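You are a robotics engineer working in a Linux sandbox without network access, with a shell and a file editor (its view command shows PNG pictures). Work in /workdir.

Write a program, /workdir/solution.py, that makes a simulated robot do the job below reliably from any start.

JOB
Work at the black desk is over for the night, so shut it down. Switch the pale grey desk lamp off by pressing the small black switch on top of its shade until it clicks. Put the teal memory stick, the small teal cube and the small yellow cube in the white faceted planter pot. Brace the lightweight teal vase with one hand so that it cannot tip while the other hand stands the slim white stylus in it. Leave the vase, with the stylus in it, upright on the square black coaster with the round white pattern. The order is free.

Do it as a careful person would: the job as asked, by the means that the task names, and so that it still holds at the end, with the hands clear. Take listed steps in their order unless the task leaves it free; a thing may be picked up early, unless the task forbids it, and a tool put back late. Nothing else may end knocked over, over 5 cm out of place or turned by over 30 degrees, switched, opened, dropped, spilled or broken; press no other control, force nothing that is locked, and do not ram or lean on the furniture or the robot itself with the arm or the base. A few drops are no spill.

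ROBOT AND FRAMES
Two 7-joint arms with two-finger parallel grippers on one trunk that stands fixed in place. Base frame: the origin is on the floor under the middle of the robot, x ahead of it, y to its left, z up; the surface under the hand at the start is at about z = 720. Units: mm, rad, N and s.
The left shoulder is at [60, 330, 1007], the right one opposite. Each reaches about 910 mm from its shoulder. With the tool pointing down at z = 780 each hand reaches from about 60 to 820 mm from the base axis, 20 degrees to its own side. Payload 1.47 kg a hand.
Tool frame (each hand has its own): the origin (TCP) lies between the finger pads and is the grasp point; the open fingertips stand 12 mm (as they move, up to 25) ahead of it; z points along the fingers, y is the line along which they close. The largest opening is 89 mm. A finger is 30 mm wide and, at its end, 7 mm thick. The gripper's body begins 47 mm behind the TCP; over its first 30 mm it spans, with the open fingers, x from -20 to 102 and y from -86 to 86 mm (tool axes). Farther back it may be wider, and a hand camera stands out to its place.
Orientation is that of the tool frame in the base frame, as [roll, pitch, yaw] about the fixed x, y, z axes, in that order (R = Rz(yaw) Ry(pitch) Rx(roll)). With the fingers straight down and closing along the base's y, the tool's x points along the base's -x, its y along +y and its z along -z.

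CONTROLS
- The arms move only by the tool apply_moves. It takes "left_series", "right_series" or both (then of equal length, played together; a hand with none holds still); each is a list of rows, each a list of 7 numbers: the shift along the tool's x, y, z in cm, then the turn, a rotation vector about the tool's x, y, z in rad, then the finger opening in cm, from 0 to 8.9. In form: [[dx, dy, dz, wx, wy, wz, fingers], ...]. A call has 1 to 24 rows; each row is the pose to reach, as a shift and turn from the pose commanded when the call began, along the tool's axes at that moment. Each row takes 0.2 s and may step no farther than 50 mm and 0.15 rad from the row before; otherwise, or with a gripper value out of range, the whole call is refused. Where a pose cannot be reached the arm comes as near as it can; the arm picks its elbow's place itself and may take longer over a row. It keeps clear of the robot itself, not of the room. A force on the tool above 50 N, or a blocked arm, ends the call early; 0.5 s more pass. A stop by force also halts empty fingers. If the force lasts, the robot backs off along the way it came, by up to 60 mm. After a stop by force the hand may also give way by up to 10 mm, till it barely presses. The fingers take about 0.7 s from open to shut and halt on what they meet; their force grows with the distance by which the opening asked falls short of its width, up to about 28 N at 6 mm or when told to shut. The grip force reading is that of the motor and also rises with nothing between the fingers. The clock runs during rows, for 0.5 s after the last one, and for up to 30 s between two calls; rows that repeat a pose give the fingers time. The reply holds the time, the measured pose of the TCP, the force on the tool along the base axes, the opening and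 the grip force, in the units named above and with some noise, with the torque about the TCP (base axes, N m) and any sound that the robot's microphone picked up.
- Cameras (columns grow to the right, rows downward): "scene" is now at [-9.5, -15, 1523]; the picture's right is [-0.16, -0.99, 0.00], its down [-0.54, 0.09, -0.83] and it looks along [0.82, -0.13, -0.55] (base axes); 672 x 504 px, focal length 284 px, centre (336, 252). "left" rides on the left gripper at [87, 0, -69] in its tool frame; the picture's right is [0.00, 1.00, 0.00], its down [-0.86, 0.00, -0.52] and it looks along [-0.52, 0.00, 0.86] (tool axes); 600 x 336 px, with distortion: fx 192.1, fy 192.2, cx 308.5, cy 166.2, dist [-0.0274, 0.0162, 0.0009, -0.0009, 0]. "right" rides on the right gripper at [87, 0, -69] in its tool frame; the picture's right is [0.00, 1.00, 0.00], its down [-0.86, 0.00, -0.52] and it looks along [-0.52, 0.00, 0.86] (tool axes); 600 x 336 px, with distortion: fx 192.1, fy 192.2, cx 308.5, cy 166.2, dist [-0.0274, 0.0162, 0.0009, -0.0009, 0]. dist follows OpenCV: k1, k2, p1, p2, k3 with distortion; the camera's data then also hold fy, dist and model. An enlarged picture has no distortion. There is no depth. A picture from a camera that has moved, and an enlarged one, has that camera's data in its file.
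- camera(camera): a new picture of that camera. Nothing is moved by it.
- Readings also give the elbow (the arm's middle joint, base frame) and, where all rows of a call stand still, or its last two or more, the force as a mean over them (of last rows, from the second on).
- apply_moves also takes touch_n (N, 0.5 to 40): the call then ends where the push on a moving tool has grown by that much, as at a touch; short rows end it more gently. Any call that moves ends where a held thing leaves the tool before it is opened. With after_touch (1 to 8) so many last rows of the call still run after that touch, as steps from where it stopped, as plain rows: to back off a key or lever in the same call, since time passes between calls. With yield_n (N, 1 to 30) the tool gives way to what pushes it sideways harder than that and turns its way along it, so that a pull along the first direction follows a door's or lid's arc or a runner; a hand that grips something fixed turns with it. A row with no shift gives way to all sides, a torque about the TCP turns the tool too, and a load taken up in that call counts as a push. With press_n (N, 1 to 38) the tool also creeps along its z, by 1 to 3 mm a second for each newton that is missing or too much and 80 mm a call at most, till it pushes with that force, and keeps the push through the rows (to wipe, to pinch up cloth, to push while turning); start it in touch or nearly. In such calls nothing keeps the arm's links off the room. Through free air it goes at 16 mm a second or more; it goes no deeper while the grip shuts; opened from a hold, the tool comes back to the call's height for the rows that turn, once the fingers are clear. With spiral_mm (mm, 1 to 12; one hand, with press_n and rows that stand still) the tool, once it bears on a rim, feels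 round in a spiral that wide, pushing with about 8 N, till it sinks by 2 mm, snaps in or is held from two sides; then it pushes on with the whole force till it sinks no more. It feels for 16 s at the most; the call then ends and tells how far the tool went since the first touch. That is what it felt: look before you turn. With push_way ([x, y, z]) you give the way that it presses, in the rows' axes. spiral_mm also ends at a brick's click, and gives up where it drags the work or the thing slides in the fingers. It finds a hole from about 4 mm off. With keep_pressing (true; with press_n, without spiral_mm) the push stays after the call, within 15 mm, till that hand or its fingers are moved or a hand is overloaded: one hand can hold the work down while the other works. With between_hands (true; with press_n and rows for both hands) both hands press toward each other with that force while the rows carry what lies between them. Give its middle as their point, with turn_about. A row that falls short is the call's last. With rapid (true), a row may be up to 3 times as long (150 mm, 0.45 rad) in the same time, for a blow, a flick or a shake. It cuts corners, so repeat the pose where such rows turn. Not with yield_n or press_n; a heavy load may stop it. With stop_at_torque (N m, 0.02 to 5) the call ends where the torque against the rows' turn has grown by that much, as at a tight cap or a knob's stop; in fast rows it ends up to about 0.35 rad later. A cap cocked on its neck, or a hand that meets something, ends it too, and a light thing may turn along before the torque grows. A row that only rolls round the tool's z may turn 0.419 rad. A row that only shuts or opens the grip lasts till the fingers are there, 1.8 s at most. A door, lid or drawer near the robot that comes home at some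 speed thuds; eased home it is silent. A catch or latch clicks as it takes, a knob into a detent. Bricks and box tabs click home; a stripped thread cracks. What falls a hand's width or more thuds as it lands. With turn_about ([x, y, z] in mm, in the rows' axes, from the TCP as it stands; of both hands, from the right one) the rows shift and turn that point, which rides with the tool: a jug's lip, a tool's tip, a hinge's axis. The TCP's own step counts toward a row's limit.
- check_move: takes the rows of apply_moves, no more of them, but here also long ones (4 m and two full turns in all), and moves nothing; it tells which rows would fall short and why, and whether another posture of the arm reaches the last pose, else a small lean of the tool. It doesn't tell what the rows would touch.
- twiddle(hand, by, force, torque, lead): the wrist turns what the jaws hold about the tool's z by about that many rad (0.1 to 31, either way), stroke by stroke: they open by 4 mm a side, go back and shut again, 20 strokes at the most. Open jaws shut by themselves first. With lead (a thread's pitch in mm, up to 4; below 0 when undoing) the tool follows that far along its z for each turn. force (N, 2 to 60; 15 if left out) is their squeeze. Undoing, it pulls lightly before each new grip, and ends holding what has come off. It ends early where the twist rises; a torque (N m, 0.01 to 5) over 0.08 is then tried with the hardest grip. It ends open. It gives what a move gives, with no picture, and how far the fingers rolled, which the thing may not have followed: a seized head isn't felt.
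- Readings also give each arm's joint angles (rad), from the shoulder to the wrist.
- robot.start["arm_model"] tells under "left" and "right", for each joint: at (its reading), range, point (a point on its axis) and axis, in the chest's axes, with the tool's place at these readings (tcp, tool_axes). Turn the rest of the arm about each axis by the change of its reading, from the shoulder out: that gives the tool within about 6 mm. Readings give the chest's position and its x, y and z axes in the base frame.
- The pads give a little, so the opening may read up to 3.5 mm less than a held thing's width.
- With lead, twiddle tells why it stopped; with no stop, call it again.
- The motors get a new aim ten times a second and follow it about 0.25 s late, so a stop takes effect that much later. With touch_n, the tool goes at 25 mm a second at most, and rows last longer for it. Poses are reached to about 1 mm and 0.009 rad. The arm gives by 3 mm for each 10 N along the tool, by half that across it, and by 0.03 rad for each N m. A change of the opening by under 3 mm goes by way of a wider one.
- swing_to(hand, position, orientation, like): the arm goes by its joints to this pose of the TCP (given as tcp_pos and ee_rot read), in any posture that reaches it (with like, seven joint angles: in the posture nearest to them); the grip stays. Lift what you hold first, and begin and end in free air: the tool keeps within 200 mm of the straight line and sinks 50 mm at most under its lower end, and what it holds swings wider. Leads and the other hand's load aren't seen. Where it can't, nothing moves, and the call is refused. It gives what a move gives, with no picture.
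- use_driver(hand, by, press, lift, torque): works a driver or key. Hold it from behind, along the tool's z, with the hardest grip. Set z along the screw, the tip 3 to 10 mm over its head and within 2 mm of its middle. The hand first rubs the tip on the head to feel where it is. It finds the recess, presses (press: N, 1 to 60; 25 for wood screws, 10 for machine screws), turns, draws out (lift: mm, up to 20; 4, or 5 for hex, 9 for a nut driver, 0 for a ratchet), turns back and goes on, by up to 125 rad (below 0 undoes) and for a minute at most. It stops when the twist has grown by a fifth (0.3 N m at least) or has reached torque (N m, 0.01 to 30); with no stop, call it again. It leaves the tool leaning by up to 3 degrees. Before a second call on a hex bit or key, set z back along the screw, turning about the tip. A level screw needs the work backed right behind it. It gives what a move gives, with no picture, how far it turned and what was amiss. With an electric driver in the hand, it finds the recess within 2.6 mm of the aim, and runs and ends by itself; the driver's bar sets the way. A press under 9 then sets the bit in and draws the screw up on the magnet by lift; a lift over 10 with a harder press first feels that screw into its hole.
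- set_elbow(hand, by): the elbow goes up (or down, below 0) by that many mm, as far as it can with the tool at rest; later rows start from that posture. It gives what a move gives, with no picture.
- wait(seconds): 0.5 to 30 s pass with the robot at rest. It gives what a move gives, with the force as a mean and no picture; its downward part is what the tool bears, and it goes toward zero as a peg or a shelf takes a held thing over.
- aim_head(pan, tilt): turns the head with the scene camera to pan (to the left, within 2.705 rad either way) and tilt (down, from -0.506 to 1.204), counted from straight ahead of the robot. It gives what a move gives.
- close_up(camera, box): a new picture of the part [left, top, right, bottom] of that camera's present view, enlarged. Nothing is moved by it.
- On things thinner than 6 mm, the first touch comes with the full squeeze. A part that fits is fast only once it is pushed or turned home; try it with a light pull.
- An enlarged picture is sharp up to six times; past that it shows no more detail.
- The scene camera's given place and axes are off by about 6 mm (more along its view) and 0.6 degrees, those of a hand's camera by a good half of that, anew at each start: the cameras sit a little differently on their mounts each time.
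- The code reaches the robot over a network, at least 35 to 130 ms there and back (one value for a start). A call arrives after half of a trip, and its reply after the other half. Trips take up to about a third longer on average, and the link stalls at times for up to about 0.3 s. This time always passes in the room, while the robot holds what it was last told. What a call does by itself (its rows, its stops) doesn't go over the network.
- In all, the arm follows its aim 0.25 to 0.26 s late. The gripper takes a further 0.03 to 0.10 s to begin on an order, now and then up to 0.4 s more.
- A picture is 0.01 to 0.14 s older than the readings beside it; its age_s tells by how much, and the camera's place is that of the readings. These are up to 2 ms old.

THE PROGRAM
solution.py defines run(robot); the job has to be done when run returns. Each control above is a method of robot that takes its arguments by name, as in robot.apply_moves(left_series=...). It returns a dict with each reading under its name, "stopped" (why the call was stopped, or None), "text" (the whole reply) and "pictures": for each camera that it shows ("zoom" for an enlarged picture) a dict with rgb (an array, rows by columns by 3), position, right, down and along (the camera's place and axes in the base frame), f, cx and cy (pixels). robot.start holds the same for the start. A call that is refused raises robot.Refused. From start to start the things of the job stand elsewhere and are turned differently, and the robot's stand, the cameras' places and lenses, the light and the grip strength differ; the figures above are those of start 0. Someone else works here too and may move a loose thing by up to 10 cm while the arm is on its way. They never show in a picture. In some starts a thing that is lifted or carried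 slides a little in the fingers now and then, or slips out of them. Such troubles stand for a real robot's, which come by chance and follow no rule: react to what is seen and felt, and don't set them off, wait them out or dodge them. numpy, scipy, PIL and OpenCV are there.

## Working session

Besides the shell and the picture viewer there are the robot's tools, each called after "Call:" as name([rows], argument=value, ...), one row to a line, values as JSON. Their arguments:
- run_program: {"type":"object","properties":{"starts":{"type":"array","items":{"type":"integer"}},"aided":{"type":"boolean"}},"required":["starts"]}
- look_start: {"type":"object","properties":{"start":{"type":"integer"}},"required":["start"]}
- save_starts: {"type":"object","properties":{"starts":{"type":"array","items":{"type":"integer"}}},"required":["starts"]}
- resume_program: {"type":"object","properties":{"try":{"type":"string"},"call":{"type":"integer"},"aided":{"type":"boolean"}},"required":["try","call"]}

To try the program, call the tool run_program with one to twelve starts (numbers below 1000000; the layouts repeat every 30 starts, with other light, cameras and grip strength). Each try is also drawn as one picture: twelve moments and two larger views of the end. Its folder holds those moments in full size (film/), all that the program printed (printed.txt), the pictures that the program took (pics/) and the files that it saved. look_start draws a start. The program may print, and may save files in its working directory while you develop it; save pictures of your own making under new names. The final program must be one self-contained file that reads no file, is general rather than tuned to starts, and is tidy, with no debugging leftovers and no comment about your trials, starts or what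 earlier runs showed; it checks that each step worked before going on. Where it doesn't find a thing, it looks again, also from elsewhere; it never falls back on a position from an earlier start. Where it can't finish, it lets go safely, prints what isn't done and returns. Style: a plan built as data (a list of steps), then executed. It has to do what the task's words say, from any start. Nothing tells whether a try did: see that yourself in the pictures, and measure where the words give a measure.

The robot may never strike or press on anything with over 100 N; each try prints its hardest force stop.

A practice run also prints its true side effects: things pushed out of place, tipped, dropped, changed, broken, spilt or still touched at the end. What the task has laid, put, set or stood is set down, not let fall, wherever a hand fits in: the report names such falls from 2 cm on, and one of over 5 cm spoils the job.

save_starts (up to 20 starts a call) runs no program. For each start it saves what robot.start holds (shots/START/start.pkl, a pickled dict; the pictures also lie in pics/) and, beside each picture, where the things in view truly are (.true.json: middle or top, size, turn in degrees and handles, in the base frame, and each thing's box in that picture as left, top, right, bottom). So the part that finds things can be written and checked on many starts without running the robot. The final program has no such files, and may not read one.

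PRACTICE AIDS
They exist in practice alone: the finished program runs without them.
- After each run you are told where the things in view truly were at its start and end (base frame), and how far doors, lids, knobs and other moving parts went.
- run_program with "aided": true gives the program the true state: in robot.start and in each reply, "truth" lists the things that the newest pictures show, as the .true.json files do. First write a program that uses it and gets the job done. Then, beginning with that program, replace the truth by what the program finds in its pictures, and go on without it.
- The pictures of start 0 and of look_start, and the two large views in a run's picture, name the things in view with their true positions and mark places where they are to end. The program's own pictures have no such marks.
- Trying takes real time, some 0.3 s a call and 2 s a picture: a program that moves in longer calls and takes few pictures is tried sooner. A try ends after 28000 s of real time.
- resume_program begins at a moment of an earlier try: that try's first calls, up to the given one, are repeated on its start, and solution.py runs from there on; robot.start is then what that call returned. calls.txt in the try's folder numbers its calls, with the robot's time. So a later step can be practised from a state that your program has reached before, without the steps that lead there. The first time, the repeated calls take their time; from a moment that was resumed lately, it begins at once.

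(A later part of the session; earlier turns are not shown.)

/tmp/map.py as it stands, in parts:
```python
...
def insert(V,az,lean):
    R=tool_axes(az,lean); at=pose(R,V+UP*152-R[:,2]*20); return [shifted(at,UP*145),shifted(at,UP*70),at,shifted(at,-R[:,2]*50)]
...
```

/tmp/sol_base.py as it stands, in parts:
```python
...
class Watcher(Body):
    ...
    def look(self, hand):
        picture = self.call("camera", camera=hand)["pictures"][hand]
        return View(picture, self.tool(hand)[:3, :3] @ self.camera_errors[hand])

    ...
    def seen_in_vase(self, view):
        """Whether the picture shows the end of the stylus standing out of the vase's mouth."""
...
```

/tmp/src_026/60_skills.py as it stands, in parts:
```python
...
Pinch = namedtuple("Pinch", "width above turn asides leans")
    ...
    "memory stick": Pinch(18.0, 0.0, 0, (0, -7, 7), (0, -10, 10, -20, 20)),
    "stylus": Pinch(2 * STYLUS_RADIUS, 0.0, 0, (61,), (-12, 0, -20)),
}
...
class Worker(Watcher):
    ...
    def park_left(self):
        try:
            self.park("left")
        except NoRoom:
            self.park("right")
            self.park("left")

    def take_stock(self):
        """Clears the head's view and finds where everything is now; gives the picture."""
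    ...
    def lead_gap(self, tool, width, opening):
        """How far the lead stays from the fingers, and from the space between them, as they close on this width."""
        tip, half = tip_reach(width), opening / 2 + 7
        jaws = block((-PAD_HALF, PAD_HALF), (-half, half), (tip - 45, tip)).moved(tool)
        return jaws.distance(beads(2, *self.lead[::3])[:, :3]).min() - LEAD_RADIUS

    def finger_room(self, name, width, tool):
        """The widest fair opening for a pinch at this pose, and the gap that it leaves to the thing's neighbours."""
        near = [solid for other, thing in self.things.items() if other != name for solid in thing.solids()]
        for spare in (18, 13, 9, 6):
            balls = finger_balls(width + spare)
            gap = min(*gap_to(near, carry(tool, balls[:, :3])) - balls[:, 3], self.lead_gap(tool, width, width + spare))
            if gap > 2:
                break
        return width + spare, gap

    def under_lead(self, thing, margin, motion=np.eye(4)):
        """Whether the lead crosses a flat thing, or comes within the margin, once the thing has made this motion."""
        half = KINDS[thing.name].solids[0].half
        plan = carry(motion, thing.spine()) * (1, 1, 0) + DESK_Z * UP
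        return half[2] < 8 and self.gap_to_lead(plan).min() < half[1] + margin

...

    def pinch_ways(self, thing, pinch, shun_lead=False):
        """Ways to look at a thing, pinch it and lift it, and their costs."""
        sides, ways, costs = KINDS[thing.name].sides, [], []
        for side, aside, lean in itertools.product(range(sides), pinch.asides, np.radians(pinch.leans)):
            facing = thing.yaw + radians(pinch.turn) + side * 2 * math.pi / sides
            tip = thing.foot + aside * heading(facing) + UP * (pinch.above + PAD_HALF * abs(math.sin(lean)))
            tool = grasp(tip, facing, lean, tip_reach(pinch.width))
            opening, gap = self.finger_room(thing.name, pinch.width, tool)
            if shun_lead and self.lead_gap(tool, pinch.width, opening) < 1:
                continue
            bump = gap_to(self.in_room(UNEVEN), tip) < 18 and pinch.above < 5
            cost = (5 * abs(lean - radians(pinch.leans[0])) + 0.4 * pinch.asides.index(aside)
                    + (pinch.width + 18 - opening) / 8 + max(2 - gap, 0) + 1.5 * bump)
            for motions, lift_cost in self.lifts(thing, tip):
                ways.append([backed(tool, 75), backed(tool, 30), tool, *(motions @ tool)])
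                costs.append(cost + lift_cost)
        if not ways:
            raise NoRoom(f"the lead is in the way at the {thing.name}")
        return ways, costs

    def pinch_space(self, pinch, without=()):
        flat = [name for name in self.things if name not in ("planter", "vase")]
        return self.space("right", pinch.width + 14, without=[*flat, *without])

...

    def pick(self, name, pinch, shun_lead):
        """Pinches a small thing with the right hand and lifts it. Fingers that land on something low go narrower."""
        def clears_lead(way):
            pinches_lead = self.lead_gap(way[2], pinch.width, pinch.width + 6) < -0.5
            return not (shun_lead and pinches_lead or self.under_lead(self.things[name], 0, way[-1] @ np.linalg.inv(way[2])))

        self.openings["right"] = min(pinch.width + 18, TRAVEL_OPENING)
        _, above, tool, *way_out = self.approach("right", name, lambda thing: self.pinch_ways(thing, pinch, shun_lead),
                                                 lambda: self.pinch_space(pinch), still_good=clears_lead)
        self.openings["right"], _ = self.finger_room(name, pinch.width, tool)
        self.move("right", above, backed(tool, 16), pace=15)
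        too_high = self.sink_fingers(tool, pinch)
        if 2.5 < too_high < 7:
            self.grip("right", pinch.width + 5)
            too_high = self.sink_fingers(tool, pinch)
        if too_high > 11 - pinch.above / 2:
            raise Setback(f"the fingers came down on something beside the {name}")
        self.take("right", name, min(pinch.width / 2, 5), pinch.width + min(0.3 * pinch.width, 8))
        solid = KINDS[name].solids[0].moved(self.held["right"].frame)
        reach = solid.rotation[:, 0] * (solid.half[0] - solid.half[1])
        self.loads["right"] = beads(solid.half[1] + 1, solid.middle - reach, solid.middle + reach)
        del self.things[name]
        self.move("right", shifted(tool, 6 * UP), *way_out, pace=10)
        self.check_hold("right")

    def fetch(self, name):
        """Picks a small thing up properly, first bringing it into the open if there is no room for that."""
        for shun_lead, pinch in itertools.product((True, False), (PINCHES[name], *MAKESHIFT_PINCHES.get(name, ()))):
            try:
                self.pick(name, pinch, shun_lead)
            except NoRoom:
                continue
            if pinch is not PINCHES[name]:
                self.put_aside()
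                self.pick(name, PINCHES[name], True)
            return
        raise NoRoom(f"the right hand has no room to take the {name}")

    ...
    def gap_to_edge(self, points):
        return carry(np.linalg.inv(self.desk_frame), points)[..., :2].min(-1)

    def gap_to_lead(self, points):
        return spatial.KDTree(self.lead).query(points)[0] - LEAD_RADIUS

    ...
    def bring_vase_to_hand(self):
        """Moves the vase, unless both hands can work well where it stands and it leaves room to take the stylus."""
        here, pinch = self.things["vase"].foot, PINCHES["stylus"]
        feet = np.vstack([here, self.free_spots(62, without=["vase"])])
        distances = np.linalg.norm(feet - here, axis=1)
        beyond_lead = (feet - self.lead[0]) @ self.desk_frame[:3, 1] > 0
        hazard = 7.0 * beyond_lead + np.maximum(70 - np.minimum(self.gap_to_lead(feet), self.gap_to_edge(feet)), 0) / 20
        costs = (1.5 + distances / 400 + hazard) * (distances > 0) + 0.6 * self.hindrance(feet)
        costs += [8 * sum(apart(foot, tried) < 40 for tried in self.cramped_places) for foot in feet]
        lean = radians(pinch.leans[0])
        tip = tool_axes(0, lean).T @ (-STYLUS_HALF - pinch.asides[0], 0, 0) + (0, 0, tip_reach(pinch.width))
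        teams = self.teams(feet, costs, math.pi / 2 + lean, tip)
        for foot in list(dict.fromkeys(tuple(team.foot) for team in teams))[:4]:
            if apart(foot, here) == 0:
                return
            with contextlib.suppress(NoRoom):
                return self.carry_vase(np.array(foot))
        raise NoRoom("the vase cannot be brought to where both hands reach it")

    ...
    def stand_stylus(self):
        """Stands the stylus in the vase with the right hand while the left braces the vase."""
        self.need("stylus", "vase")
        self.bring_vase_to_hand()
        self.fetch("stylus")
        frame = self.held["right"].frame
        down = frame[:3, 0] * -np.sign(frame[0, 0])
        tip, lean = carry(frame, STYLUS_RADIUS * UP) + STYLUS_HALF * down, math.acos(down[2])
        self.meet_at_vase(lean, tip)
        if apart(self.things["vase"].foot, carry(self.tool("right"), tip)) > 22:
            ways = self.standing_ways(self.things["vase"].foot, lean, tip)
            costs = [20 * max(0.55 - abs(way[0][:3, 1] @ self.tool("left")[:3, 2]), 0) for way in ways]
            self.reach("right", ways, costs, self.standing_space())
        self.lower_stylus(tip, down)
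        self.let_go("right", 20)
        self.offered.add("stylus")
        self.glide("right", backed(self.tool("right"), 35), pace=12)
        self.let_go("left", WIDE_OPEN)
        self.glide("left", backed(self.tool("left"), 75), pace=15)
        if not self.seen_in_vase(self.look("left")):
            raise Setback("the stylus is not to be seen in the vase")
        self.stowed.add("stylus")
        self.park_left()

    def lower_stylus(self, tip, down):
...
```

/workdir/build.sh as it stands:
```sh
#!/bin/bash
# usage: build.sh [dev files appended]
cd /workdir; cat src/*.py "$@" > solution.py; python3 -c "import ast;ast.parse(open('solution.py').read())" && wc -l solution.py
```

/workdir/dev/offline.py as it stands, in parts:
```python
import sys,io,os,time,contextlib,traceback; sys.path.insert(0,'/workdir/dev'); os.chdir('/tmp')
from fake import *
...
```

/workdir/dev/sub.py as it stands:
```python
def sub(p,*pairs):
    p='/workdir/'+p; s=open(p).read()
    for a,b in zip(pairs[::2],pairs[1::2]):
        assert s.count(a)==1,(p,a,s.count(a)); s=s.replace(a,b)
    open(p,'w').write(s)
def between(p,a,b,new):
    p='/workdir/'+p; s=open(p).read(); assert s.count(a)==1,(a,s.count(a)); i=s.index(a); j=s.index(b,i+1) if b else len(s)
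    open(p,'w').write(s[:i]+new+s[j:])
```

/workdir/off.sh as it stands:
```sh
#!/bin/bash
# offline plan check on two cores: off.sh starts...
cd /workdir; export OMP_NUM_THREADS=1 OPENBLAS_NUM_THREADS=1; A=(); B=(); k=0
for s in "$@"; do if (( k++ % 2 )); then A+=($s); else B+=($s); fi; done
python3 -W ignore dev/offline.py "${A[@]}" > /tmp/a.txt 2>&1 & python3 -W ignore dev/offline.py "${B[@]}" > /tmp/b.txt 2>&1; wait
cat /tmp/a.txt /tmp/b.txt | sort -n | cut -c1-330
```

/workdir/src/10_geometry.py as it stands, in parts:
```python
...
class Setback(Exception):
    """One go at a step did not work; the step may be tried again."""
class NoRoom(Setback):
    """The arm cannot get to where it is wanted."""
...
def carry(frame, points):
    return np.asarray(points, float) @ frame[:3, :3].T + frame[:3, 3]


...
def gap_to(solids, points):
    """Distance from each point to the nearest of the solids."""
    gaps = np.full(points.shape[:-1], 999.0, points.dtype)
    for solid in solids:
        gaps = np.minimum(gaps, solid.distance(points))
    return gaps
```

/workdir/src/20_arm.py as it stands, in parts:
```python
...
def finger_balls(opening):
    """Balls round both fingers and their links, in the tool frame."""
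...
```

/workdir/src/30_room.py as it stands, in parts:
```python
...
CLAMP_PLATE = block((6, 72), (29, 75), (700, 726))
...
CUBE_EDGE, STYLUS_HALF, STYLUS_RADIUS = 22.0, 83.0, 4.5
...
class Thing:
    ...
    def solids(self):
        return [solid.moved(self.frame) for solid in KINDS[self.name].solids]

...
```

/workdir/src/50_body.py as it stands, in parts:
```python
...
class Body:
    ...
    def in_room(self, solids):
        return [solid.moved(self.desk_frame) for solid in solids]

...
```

```bash
cd /workdir && cat > /tmp/e.py <<'EOF'
import sys; sys.path.insert(0,'/workdir/dev')
from sub import *
P='src/60_skills.py'
sub(P,
'''    "stylus": Pinch(2 * STYLUS_RADIUS, 0.0, 0, (61,), (-12, 0, -20)),''',
'''    "stylus": Pinch(2 * STYLUS_RADIUS, 0.0, 0, (61, 55, 49), (-12, 0, -20)),''',
'''    def finger_room(self, name, width, tool):
        """The widest fair opening for a pinch at this pose, and the gap that it leaves to the thing's neighbours."""
        near = [solid for other, thing in self.things.items() if other != name for solid in thing.solids()]
        for spare in (18, 13, 9, 6):
            balls = finger_balls(width + spare)
            gap = min(*gap_to(near, carry(tool, balls[:, :3])) - balls[:, 3], self.lead_gap(tool, width, width + spare))
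''',
'''    def finger_gap(self, solids, tool, opening):
        balls = finger_balls(opening)
        return (gap_to(solids, carry(tool, balls[:, :3])) - balls[:, 3]).min()

    def fouls(self, tool, width, opening, margin):
        """Whether a pinch at this pose would catch the lead or land on the clamp's plate."""
        return min(self.lead_gap(tool, width, opening), self.finger_gap(self.in_room([CLAMP_PLATE]), tool, opening)) < margin

    def finger_room(self, name, width, tool):
        """The widest fair opening for a pinch at this pose, and the gap that it leaves to the thing's neighbours."""
        near = [solid for other, thing in self.things.items() if other != name for solid in thing.solids()]
        near += self.in_room([CLAMP_PLATE])
        for spare in (18, 13, 9, 6):
            gap = min(self.finger_gap(near, tool, width + spare), self.lead_gap(tool, width, width + spare))
''',
'''    def pinch_ways(self, thing, pinch, shun_lead=False):
        """Ways to look at a thing, pinch it and lift it, and their costs."""''',
'''    def pinch_ways(self, thing, pinch, wary=False):
        """Ways to look at a thing, pinch it and lift it, and their costs; if wary, only those that foul nothing."""''',
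'''            if shun_lead and self.lead_gap(tool, pinch.width, opening) < 1:''',
'''            if wary and self.fouls(tool, pinch.width, opening, 1.0):''',
'''            raise NoRoom(f"the lead is in the way at the {thing.name}")''',
'''            raise NoRoom(f"the fingers have no room beside the {thing.name}")''',
'''    def pick(self, name, pinch, shun_lead):''','''    def pick(self, name, pinch, wary):''',
'''        def clears_lead(way):
            pinches_lead = self.lead_gap(way[2], pinch.width, pinch.width + 6) < -0.5
            return not (shun_lead and pinches_lead or self.under_lead(self.things[name], 0, way[-1] @ np.linalg.inv(way[2])))
''',
'''        def comes_free(way):
            fouls = wary and self.fouls(way[2], pinch.width, pinch.width + 6, -0.5)
            return not (fouls or self.under_lead(self.things[name], 0, way[-1] @ np.linalg.inv(way[2])))
''',
'''self.pinch_ways(thing, pinch, shun_lead),
                                                 lambda: self.pinch_space(pinch), still_good=clears_lead)''',
'''self.pinch_ways(thing, pinch, wary),
                                                 lambda: self.pinch_space(pinch), still_good=comes_free)''',
'''        for shun_lead, pinch in itertools.product(''','''        for wary, pinch in itertools.product(''',
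'''                self.pick(name, pinch, shun_lead)''','''                self.pick(name, pinch, wary)''',
'''        hazard = 7.0 * beyond_lead + np.maximum(70 - np.minimum(self.gap_to_lead(feet), self.gap_to_edge(feet)), 0) / 20
''',
'''        hazard = (7.0 * beyond_lead + np.maximum(70 - self.gap_to_lead(feet), 0) / 20
                  + np.maximum(160 - self.gap_to_edge(feet), 0) / 50)
''',
'''        if not self.seen_in_vase(self.look("left")):
            raise Setback("the stylus is not to be seen in the vase")
        self.stowed.add("stylus")
        self.park_left()
''',
'''        if self.seen_in_vase(self.look("left")):
            self.stowed.add("stylus")
        self.take_stock()
        if "stylus" not in self.stowed:
            raise Setback("the stylus is not to be seen in the vase")
''')
EOF
python3 /tmp/e.py; grep -n shun_lead src/* dev/p_*.py; cat dev/p_truth.py | head -80; cat dev/offline.py
```

```text
# ---- truth-backed sight (practice only)
import sys as _sys
_TN={'memory stick':'memory stick','printed planter':'planter','printed vase':'vase','stylus':'stylus','coaster':'coaster'}
def _truth(self):
    out={}; cubes=[t for t in self.readings.get('truth',[]) if t['name']=='test cube']
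    for t in self.readings.get('truth',[]):
        if t['name'] in _TN: out[_TN[t['name']]]=t
    if not hasattr(self,'_cubes'):
        v=self.head; y=[]
        for t in cubes:
            u,w=v.pixels(t['centre']).astype(int); c=v.rgb[w-5:w+6,u-5:u+6]; y.append((c[...,0]-c[...,1]).mean())
        self._cubes=['teal cube','yellow cube'] if y[0]<y[1] else ['yellow cube','teal cube']; print('cubes',self._cubes)
    if len(cubes)==2: out.update(zip(self._cubes,cubes))
    self._last={**getattr(self,'_last',{}),**out}
    return self._last
def _thing(self,name):
    t=_truth(self)[name]; return Thing(name,at_height(t['centre'],DESK_Z),radians(t['yaw']))
def _glance(self,hand,name):
    self.call('camera',camera=hand); self.note('spot',hand,name)
    for n in ('vase','planter',name):
        if n in self.things and not (self.held['right'] and self.held['right'].name==n): self.things[n]=_thing(self,n)
    return self.things[name]
def _survey(self,view=None):
    pts=carry(self.desk_frame,np.vstack([WORK_AREA,WORK_AREA+UP*60]))
    self.call('close_up',camera='scene',box=self.head.box(pts)); self.note('survey')
    T=_truth(self); self.things={}
    for n in KINDS:
        if n in T:
            home={'stylus':'vase'}.get(n,'planter')
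            if n in PINCHES and apart(T[n]['centre'],T[home]['centre'])<35: self.stowed.add(n); self.offered.add(n)
            else: self.things[n]=_thing(self,n); self.stowed.discard(n); self.offered.discard(n)
def _desk(self):
    T={t['name']:t for t in self.readings['truth']}; _truth(self)
    if 'masking tape roll' in T:
        t=T['masking tape roll']; R=about(UP,radians(t['yaw']+90)); self.desk_frame=pose(R,t['centre']-R@[525,-615,1080])@pose(np.eye(3),[280,-395,0])
    else: self.desk_frame=pose(np.eye(3),[280,-595,0])
    self.move_desk(self.desk_frame); self.lead=self.lead+self.desk_frame[:3,1]*1.5
    print('desk',self.desk_frame[:3,3])
def _sight_switch(self,guess):
    p=carry(self.tool('right'),(87,0,-69)); return [(p,unit(carry(self.desk_frame,SWITCH_PLACE)-p))]
def _glow(self):
    self.call('camera',camera='right'); self.note('glow'); self._g=getattr(self,'_g',1)*0.5; return self._g
def _seen_in(self,name):
    self.call('camera',camera='right'); self.note('inplanter',name); T=_truth(self); print('    ',T[name],T['planter']['centre']); return apart(T[name]['centre'],T['planter']['centre'])<32
def _seen_vase(self,view):
    self.note('invase'); T=_truth(self); print('    ',T['stylus'],T['vase']); return apart(T['stylus']['centre'],T['vase']['centre'])<20
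def _sight_stylus(self,tip,down):
    self.call('camera',camera='left'); self.note('hanging',tip.tolist(),down.tolist()); T=_truth(self)
    c=carry(np.linalg.inv(self.tool('right')),T['stylus']['centre']); c[1]=0
    grip=tip-down*(STYLUS_HALF+PINCHES['stylus'].asides[0]); d=unit(c-grip); t=c+d*STYLUS_HALF
    print('    ',T['stylus'],'tip',tip.round(1),'->',t.round(1))
    return at_height(T['vase']['centre'],DESK_Z+VASE_HEIGHT),t,d
def _slide(self):
    h=self.held['right']; c=carry(np.linalg.inv(self.tool('right')),_truth(self)[h.name]['centre']); m=carry(h.frame,KINDS[h.name].solids[0].middle)
    print('     in hand',c.round(1),'thought',m.round(1),_truth(self)[h.name]['tilt']); return (c-m)[0] if h.name=='memory stick' else 0.0
Watcher.glance=_glance; Watcher.calibrate=lambda *a:None; Watcher.survey=_survey; Watcher.find_desk=_desk; Watcher.sight_switch=_sight_switch; Watcher.align_desk=lambda s,p:None
Watcher.lamp_glow=_glow; Watcher.seen_in_planter=_seen_in; Watcher.seen_in_vase=_seen_vase; Watcher.sight_stylus=_sight_stylus; Watcher.slide_in_hand=_slide

Watcher.overview=lambda s:None; Watcher.align_head=lambda s,v:setattr(s,"head_aligned",True)
Watcher.scan=lambda self,hand,names:_survey(self)
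import sys,io,os,time,contextlib,traceback; sys.path.insert(0,'/workdir/dev'); os.chdir('/tmp')
from fake import *
S=load(); Body=S['Body']
def one(s,verbose):
    S['RANDOM']=np.random.default_rng(s); f=Fake(s,S); W=[]; init=S['Watcher'].__init__
    def i2(self,r): init(self,r); W.append(self); f.worker=self
    S['Watcher'].__init__=i2; low={}; stage=[{}]
    def hook(h,q):
        w=W[0]; old=w.readings; w.readings={**old,**f.r}
        sp=w.space(h,max(f.r[h+'_opening'],1),without=list(w.things)+['lamp cap','vase']); sp.load=None; soft=sp.soft; sp.soft=[]
        g=sp.gaps(q[None],True)[0][0]; m,r=w.arms[h].balls(q[None],f.r[h+'_opening']); lead=(S['gap_to'](soft,m)-r).min(); w.readings=old
        T=w.arms[h].tool_poses(q[None])[0]; y=(T[:3,3]-80*T[:3,2])@w.desk_frame[:3,1]; run,y0=stage[0].get(h,(0,y)); run=(run+abs(y-y0))*(lead<4); stage[0][h]=(run,y); low['drag']=max(low.get('drag',0),run)
        if f.hold[h] and f.hold[h][0][0]['name']!='printed vase':
            t=f.hold[h][0][0]; c=np.array(t['centre']); e=S['carry'](np.linalg.inv(w.desk_frame),c)[:2].min(); key='S' if t['name']=='stylus' else 'C'
            c0=stage[0].get(id(t),c); stage[0][id(t)]=c; low[key]=low.get(key,0)+np.linalg.norm(c-c0)*np.clip(1-e/(40+.6*(c[2]-720)),0,1)
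        if stage[0].get('route'):
            tall=[x for n in ('vase','planter') if n in w.things for x in w.things[n].solids()]
            oh='left' if h=='right' else 'right'; om,orr=w.arms[oh].balls(np.array(f.r[oh+'_joint angles'])[None],f.r[oh+'_opening'])
            if np.linalg.norm(T[:3,3]-stage[0]['route'][0])>50 and np.linalg.norm(T[:3,3]-stage[0]['route'][1])>50:
                low['tall']=min(low.get('tall',99),(S['gap_to'](tall,m)-r).min()); low['arm']=min(low.get('arm',99),S['ball_gaps'](m,r,om,orr)[0])
        if g<8:
            gg={n:float((so.moved(w.desk_frame).distance(m[0])-r)[6:].min()) for n,so in S['FURNITURE'].items()}; n=min(gg,key=gg.get)
            print('   TIGHT',h,round(g),np.round(f.r[h+'_tcp_pos']),n,round(gg[n]))
        low['gap']=min(low.get('gap',99),g); low['lead']=min(low.get('lead',99),lead); low['strain']=max(low.get('strain',0),sp.strain(q[None])[0])
    fol=Body.follow
    def f2(self,hand,leg):
        stage[0]['route']=leg.poses is not None and (self.tool(hand)[:3,3],leg.poses[-1,:3,3])
        try: return fol(self,hand,leg)
        finally: stage[0]['route']=None
    Body.follow=f2
    f.hook=hook; out=io.StringIO(); t=time.time(); res='ok'
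    try:
        with contextlib.redirect_stdout(sys.stdout if verbose else out): S['run'](f)
    except Exception as e:
        res=repr(e)+' '+' '.join(x.name for x in traceback.extract_tb(e.__traceback__)[1:] if x.name!='_w')
        if verbose: traceback.print_exc()
    Body.follow=fol; S['Watcher'].__init__=init; o=out.getvalue()
    print(s,res,'sim %.0f cpu %.0f calls %d swings %d'%(f.t,time.time()-t,f.n,f.swings),{k:round(float(v)) for k,v in low.items()},'short',o.count('FALLS'),[l[14:] for l in o.split('\n') if l.startswith(('== carry','== put_'))][:-1],[l for l in o.split('\n') if l and l[0] not in ' =' and not l.startswith(('desk','cubes','The desk'))],flush=True)
    open(f'/tmp/off{s}.txt','w').write(o)
a=sys.argv[1:]; v='-v' in a
for s in [int(x) for x in a if x!='-v']: one(s,v)
```

```bash
cd /workdir && ./build.sh dev/p_log.py dev/p_truth.py && cp solution.py /tmp/sol_off.py; (SOL=/tmp/sol_off.py ./off.sh $(seq 0 29) > /tmp/off_all.txt 2>&1 &) ; sleep 570; cat /tmp/a.txt /tmp/b.txt | sort -n | cut -c1-330
```

```text
2148 solution.py
0 ok sim 196 cpu 58 calls 127 swings 0 {'drag': 0, 'gap': 15, 'lead': 7, 'strain': 0, 'tall': 21, 'arm': 67, 'C': 34, 'S': 1} short 0 ['[ 510. -145.  720.]'] []
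1 ok sim 230 cpu 81 calls 145 swings 2 {'drag': 0, 'gap': 15, 'lead': 6, 'strain': 0, 'tall': 23, 'arm': 35, 'C': 23, 'S': 101} short 0 ['', '[ 355. -270.  720.]'] []
2 ok sim 198 cpu 82 calls 128 swings 0 {'drag': 0, 'gap': 17, 'lead': 11, 'strain': 1, 'tall': 24, 'arm': 93, 'C': 0, 'S': 134} short 0 ['[ 285. -165.  720.]'] []
3 ok sim 199 cpu 90 calls 130 swings 4 {'drag': 0, 'gap': 15, 'lead': 12, 'strain': 1, 'tall': 39, 'arm': 99, 'C': 0, 'S': 44} short 0 ['[ 440. -145.  720.]'] []
4 ok sim 205 cpu 89 calls 131 swings 1 {'drag': 46, 'gap': 4, 'lead': -23, 'strain': 0, 'tall': 28, 'arm': 15, 'C': 44, 'S': 124} short 0 ['[ 475. -220.  720.]'] ['Setback: the right hand has no room to take the yellow cube.']
5 ok sim 194 cpu 64 calls 126 swings 0 {'drag': 0, 'gap': 10, 'lead': 7, 'strain': 0, 'tall': 34, 'arm': 73, 'C': 37, 'S': 4} short 0 ['[ 440. -110.  720.]'] []
6 ok sim 199 cpu 57 calls 126 swings 0 {'drag': 0, 'gap': 18, 'lead': 11, 'strain': 0, 'tall': 39, 'arm': 99, 'C': 0, 'S': 4} short 0 ['[475. -10. 720.]'] []
7 ok sim 187 cpu 66 calls 126 swings 1 {'drag': 0, 'gap': 4, 'lead': 39, 'strain': 0, 'tall': 37, 'arm': 87, 'C': 56, 'S': 83} short 0 ['[370. -45. 720.]'] []
8 ok sim 181 cpu 80 calls 114 swings 0 {'drag': 0, 'gap': 17, 'lead': 25, 'strain': 0, 'tall': 35, 'arm': 28, 'C': 0, 'S': 329} short 0 [] []
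9 ok sim 206 cpu 82 calls 132 swings 0 {'drag': 0, 'gap': 14, 'lead': 17, 'strain': 0, 'tall': 28, 'arm': 90, 'C': 26, 'S': 78} short 0 ['[320. -95. 720.]'] []
10 ok sim 194 cpu 80 calls 129 swings 0 {'drag': 0, 'gap': 21, 'lead': 25, 'strain': 1, 'tall': 40, 'arm': 89, 'C': 40, 'S': 138} short 0 ['[ 335. -165.  720.]'] []
11 ok sim 208 cpu 74 calls 129 swings 0 {'drag': 0, 'gap': 11, 'lead': 6, 'strain': 1, 'tall': 35, 'arm': 99, 'C': 5, 'S': 33} short 0 ['[ 440. -145.  720.]'] []
12 ok sim 203 cpu 66 calls 130 swings 2 {'drag': 0, 'gap': 18, 'lead': 6, 'strain': 0, 'tall': 20, 'arm': 99, 'C': 0, 'S': 20} short 0 ['[440. -45. 720.]'] []
13 ok sim 202 cpu 55 calls 126 swings 0 {'drag': 0, 'gap': 6, 'lead': -10, 'strain': 0, 'tall': 34, 'arm': 58, 'C': 28, 'S': 10} short 0 ['[390. -10. 720.]'] []
14 ok sim 171 cpu 54 calls 113 swings 0 {'drag': 0, 'gap': 13, 'lead': 5, 'strain': 0, 'tall': 36, 'arm': 31, 'C': 16, 'S': 8} short 0 [] []
```

```bash
cd /workdir && sleep 560; cat /tmp/a.txt /tmp/b.txt | sort -n | tail -n +16 | cut -c1-330
```

```text
15 ok sim 198 cpu 79 calls 129 swings 2 {'drag': 0, 'gap': 16, 'lead': 12, 'strain': 0, 'tall': 33, 'arm': 44, 'C': 47, 'S': 98} short 0 ['[ 440. -270.  720.]'] []
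16 ok sim 214 cpu 73 calls 130 swings 0 {'drag': 0, 'gap': 15, 'lead': 9, 'strain': 0, 'tall': 32, 'arm': 39, 'C': 1, 'S': 10} short 0 ['[440. -60. 720.]'] []
17 ok sim 218 cpu 76 calls 140 swings 2 {'drag': 14, 'gap': 7, 'lead': -11, 'strain': 1, 'tall': 36, 'arm': 59, 'C': 3, 'S': 62} short 0 ['', '[ 440. -185.  720.]'] []
18 ok sim 188 cpu 56 calls 125 swings 0 {'drag': 0, 'gap': 13, 'lead': 23, 'strain': 0, 'tall': 26, 'arm': 86, 'C': 21, 'S': 172} short 0 ['[285.  45. 720.]'] []
19 ok sim 199 cpu 53 calls 128 swings 0 {'drag': 10, 'gap': 11, 'lead': -10, 'strain': 0, 'tall': 19, 'arm': 29, 'C': 5, 'S': 158} short 0 ['[ 405. -220.  720.]'] []
20 ok sim 218 cpu 68 calls 142 swings 0 {'drag': 24, 'gap': 11, 'lead': -13, 'strain': 0, 'tall': 20, 'arm': 32, 'C': 50, 'S': 120} short 0 ['', '[ 390. -270.  720.]'] []
21 ok sim 197 cpu 60 calls 126 swings 0 {'drag': 13, 'gap': 19, 'lead': -11, 'strain': 0, 'tall': 35, 'arm': 61, 'C': 0, 'S': 55} short 0 ['[ 405. -110.  720.]'] []
22 ok sim 188 cpu 54 calls 125 swings 0 {'drag': 4, 'gap': 15, 'lead': 2, 'strain': 0, 'tall': 37, 'arm': 54, 'C': 11, 'S': 95} short 0 ['[ 390. -370.  720.]'] []
23 ok sim 210 cpu 72 calls 131 swings 1 {'drag': 31, 'gap': 10, 'lead': -12, 'strain': 0, 'tall': 37, 'arm': 65, 'C': 66, 'S': 4} short 0 ['[390. -10. 720.]'] []
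24 ok sim 200 cpu 70 calls 131 swings 3 {'drag': 0, 'gap': 14, 'lead': 12, 'strain': 0, 'tall': 40, 'arm': 59, 'C': 0, 'S': 129} short 0 ['[ 405. -270.  720.]'] []
25 ok sim 209 cpu 63 calls 131 swings 0 {'drag': 1, 'gap': 17, 'lead': -11, 'strain': 1, 'tall': 22, 'arm': 92, 'C': 29, 'S': 0} short 0 ['[425. -60. 720.]'] []
26 ok sim 197 cpu 95 calls 131 swings 2 {'drag': 0, 'gap': 7, 'lead': 2, 'strain': 0, 'tall': 19, 'arm': 99, 'C': 168, 'S': 162} short 0 ['[ 285. -145.  720.]'] []
27 ok sim 208 cpu 71 calls 131 swings 0 {'drag': 0, 'gap': 14, 'lead': 12, 'strain': 0, 'tall': 32, 'arm': 30, 'C': 28, 'S': 139} short 0 ['[285. -45. 720.]'] []
28 ok sim 206 cpu 73 calls 129 swings 0 {'drag': 0, 'gap': 8, 'lead': 12, 'strain': 1, 'tall': 31, 'arm': 97, 'C': 40, 'S': 26} short 0 ['[390. -60. 720.]'] []
29 ok sim 203 cpu 65 calls 128 swings 0 {'drag': 0, 'gap': -18, 'lead': 15, 'strain': 1, 'tall': 25, 'arm': 35, 'C': 55, 'S': 6} short 0 ['[ 590. -244.  720.]'] []
```

```bash
cd /workdir && ./build.sh dev/p_log.py dev/p_cmp.py && rm -rf /tmp/src_028 && cp -r src /tmp/src_028
```

```text
2120 solution.py
```

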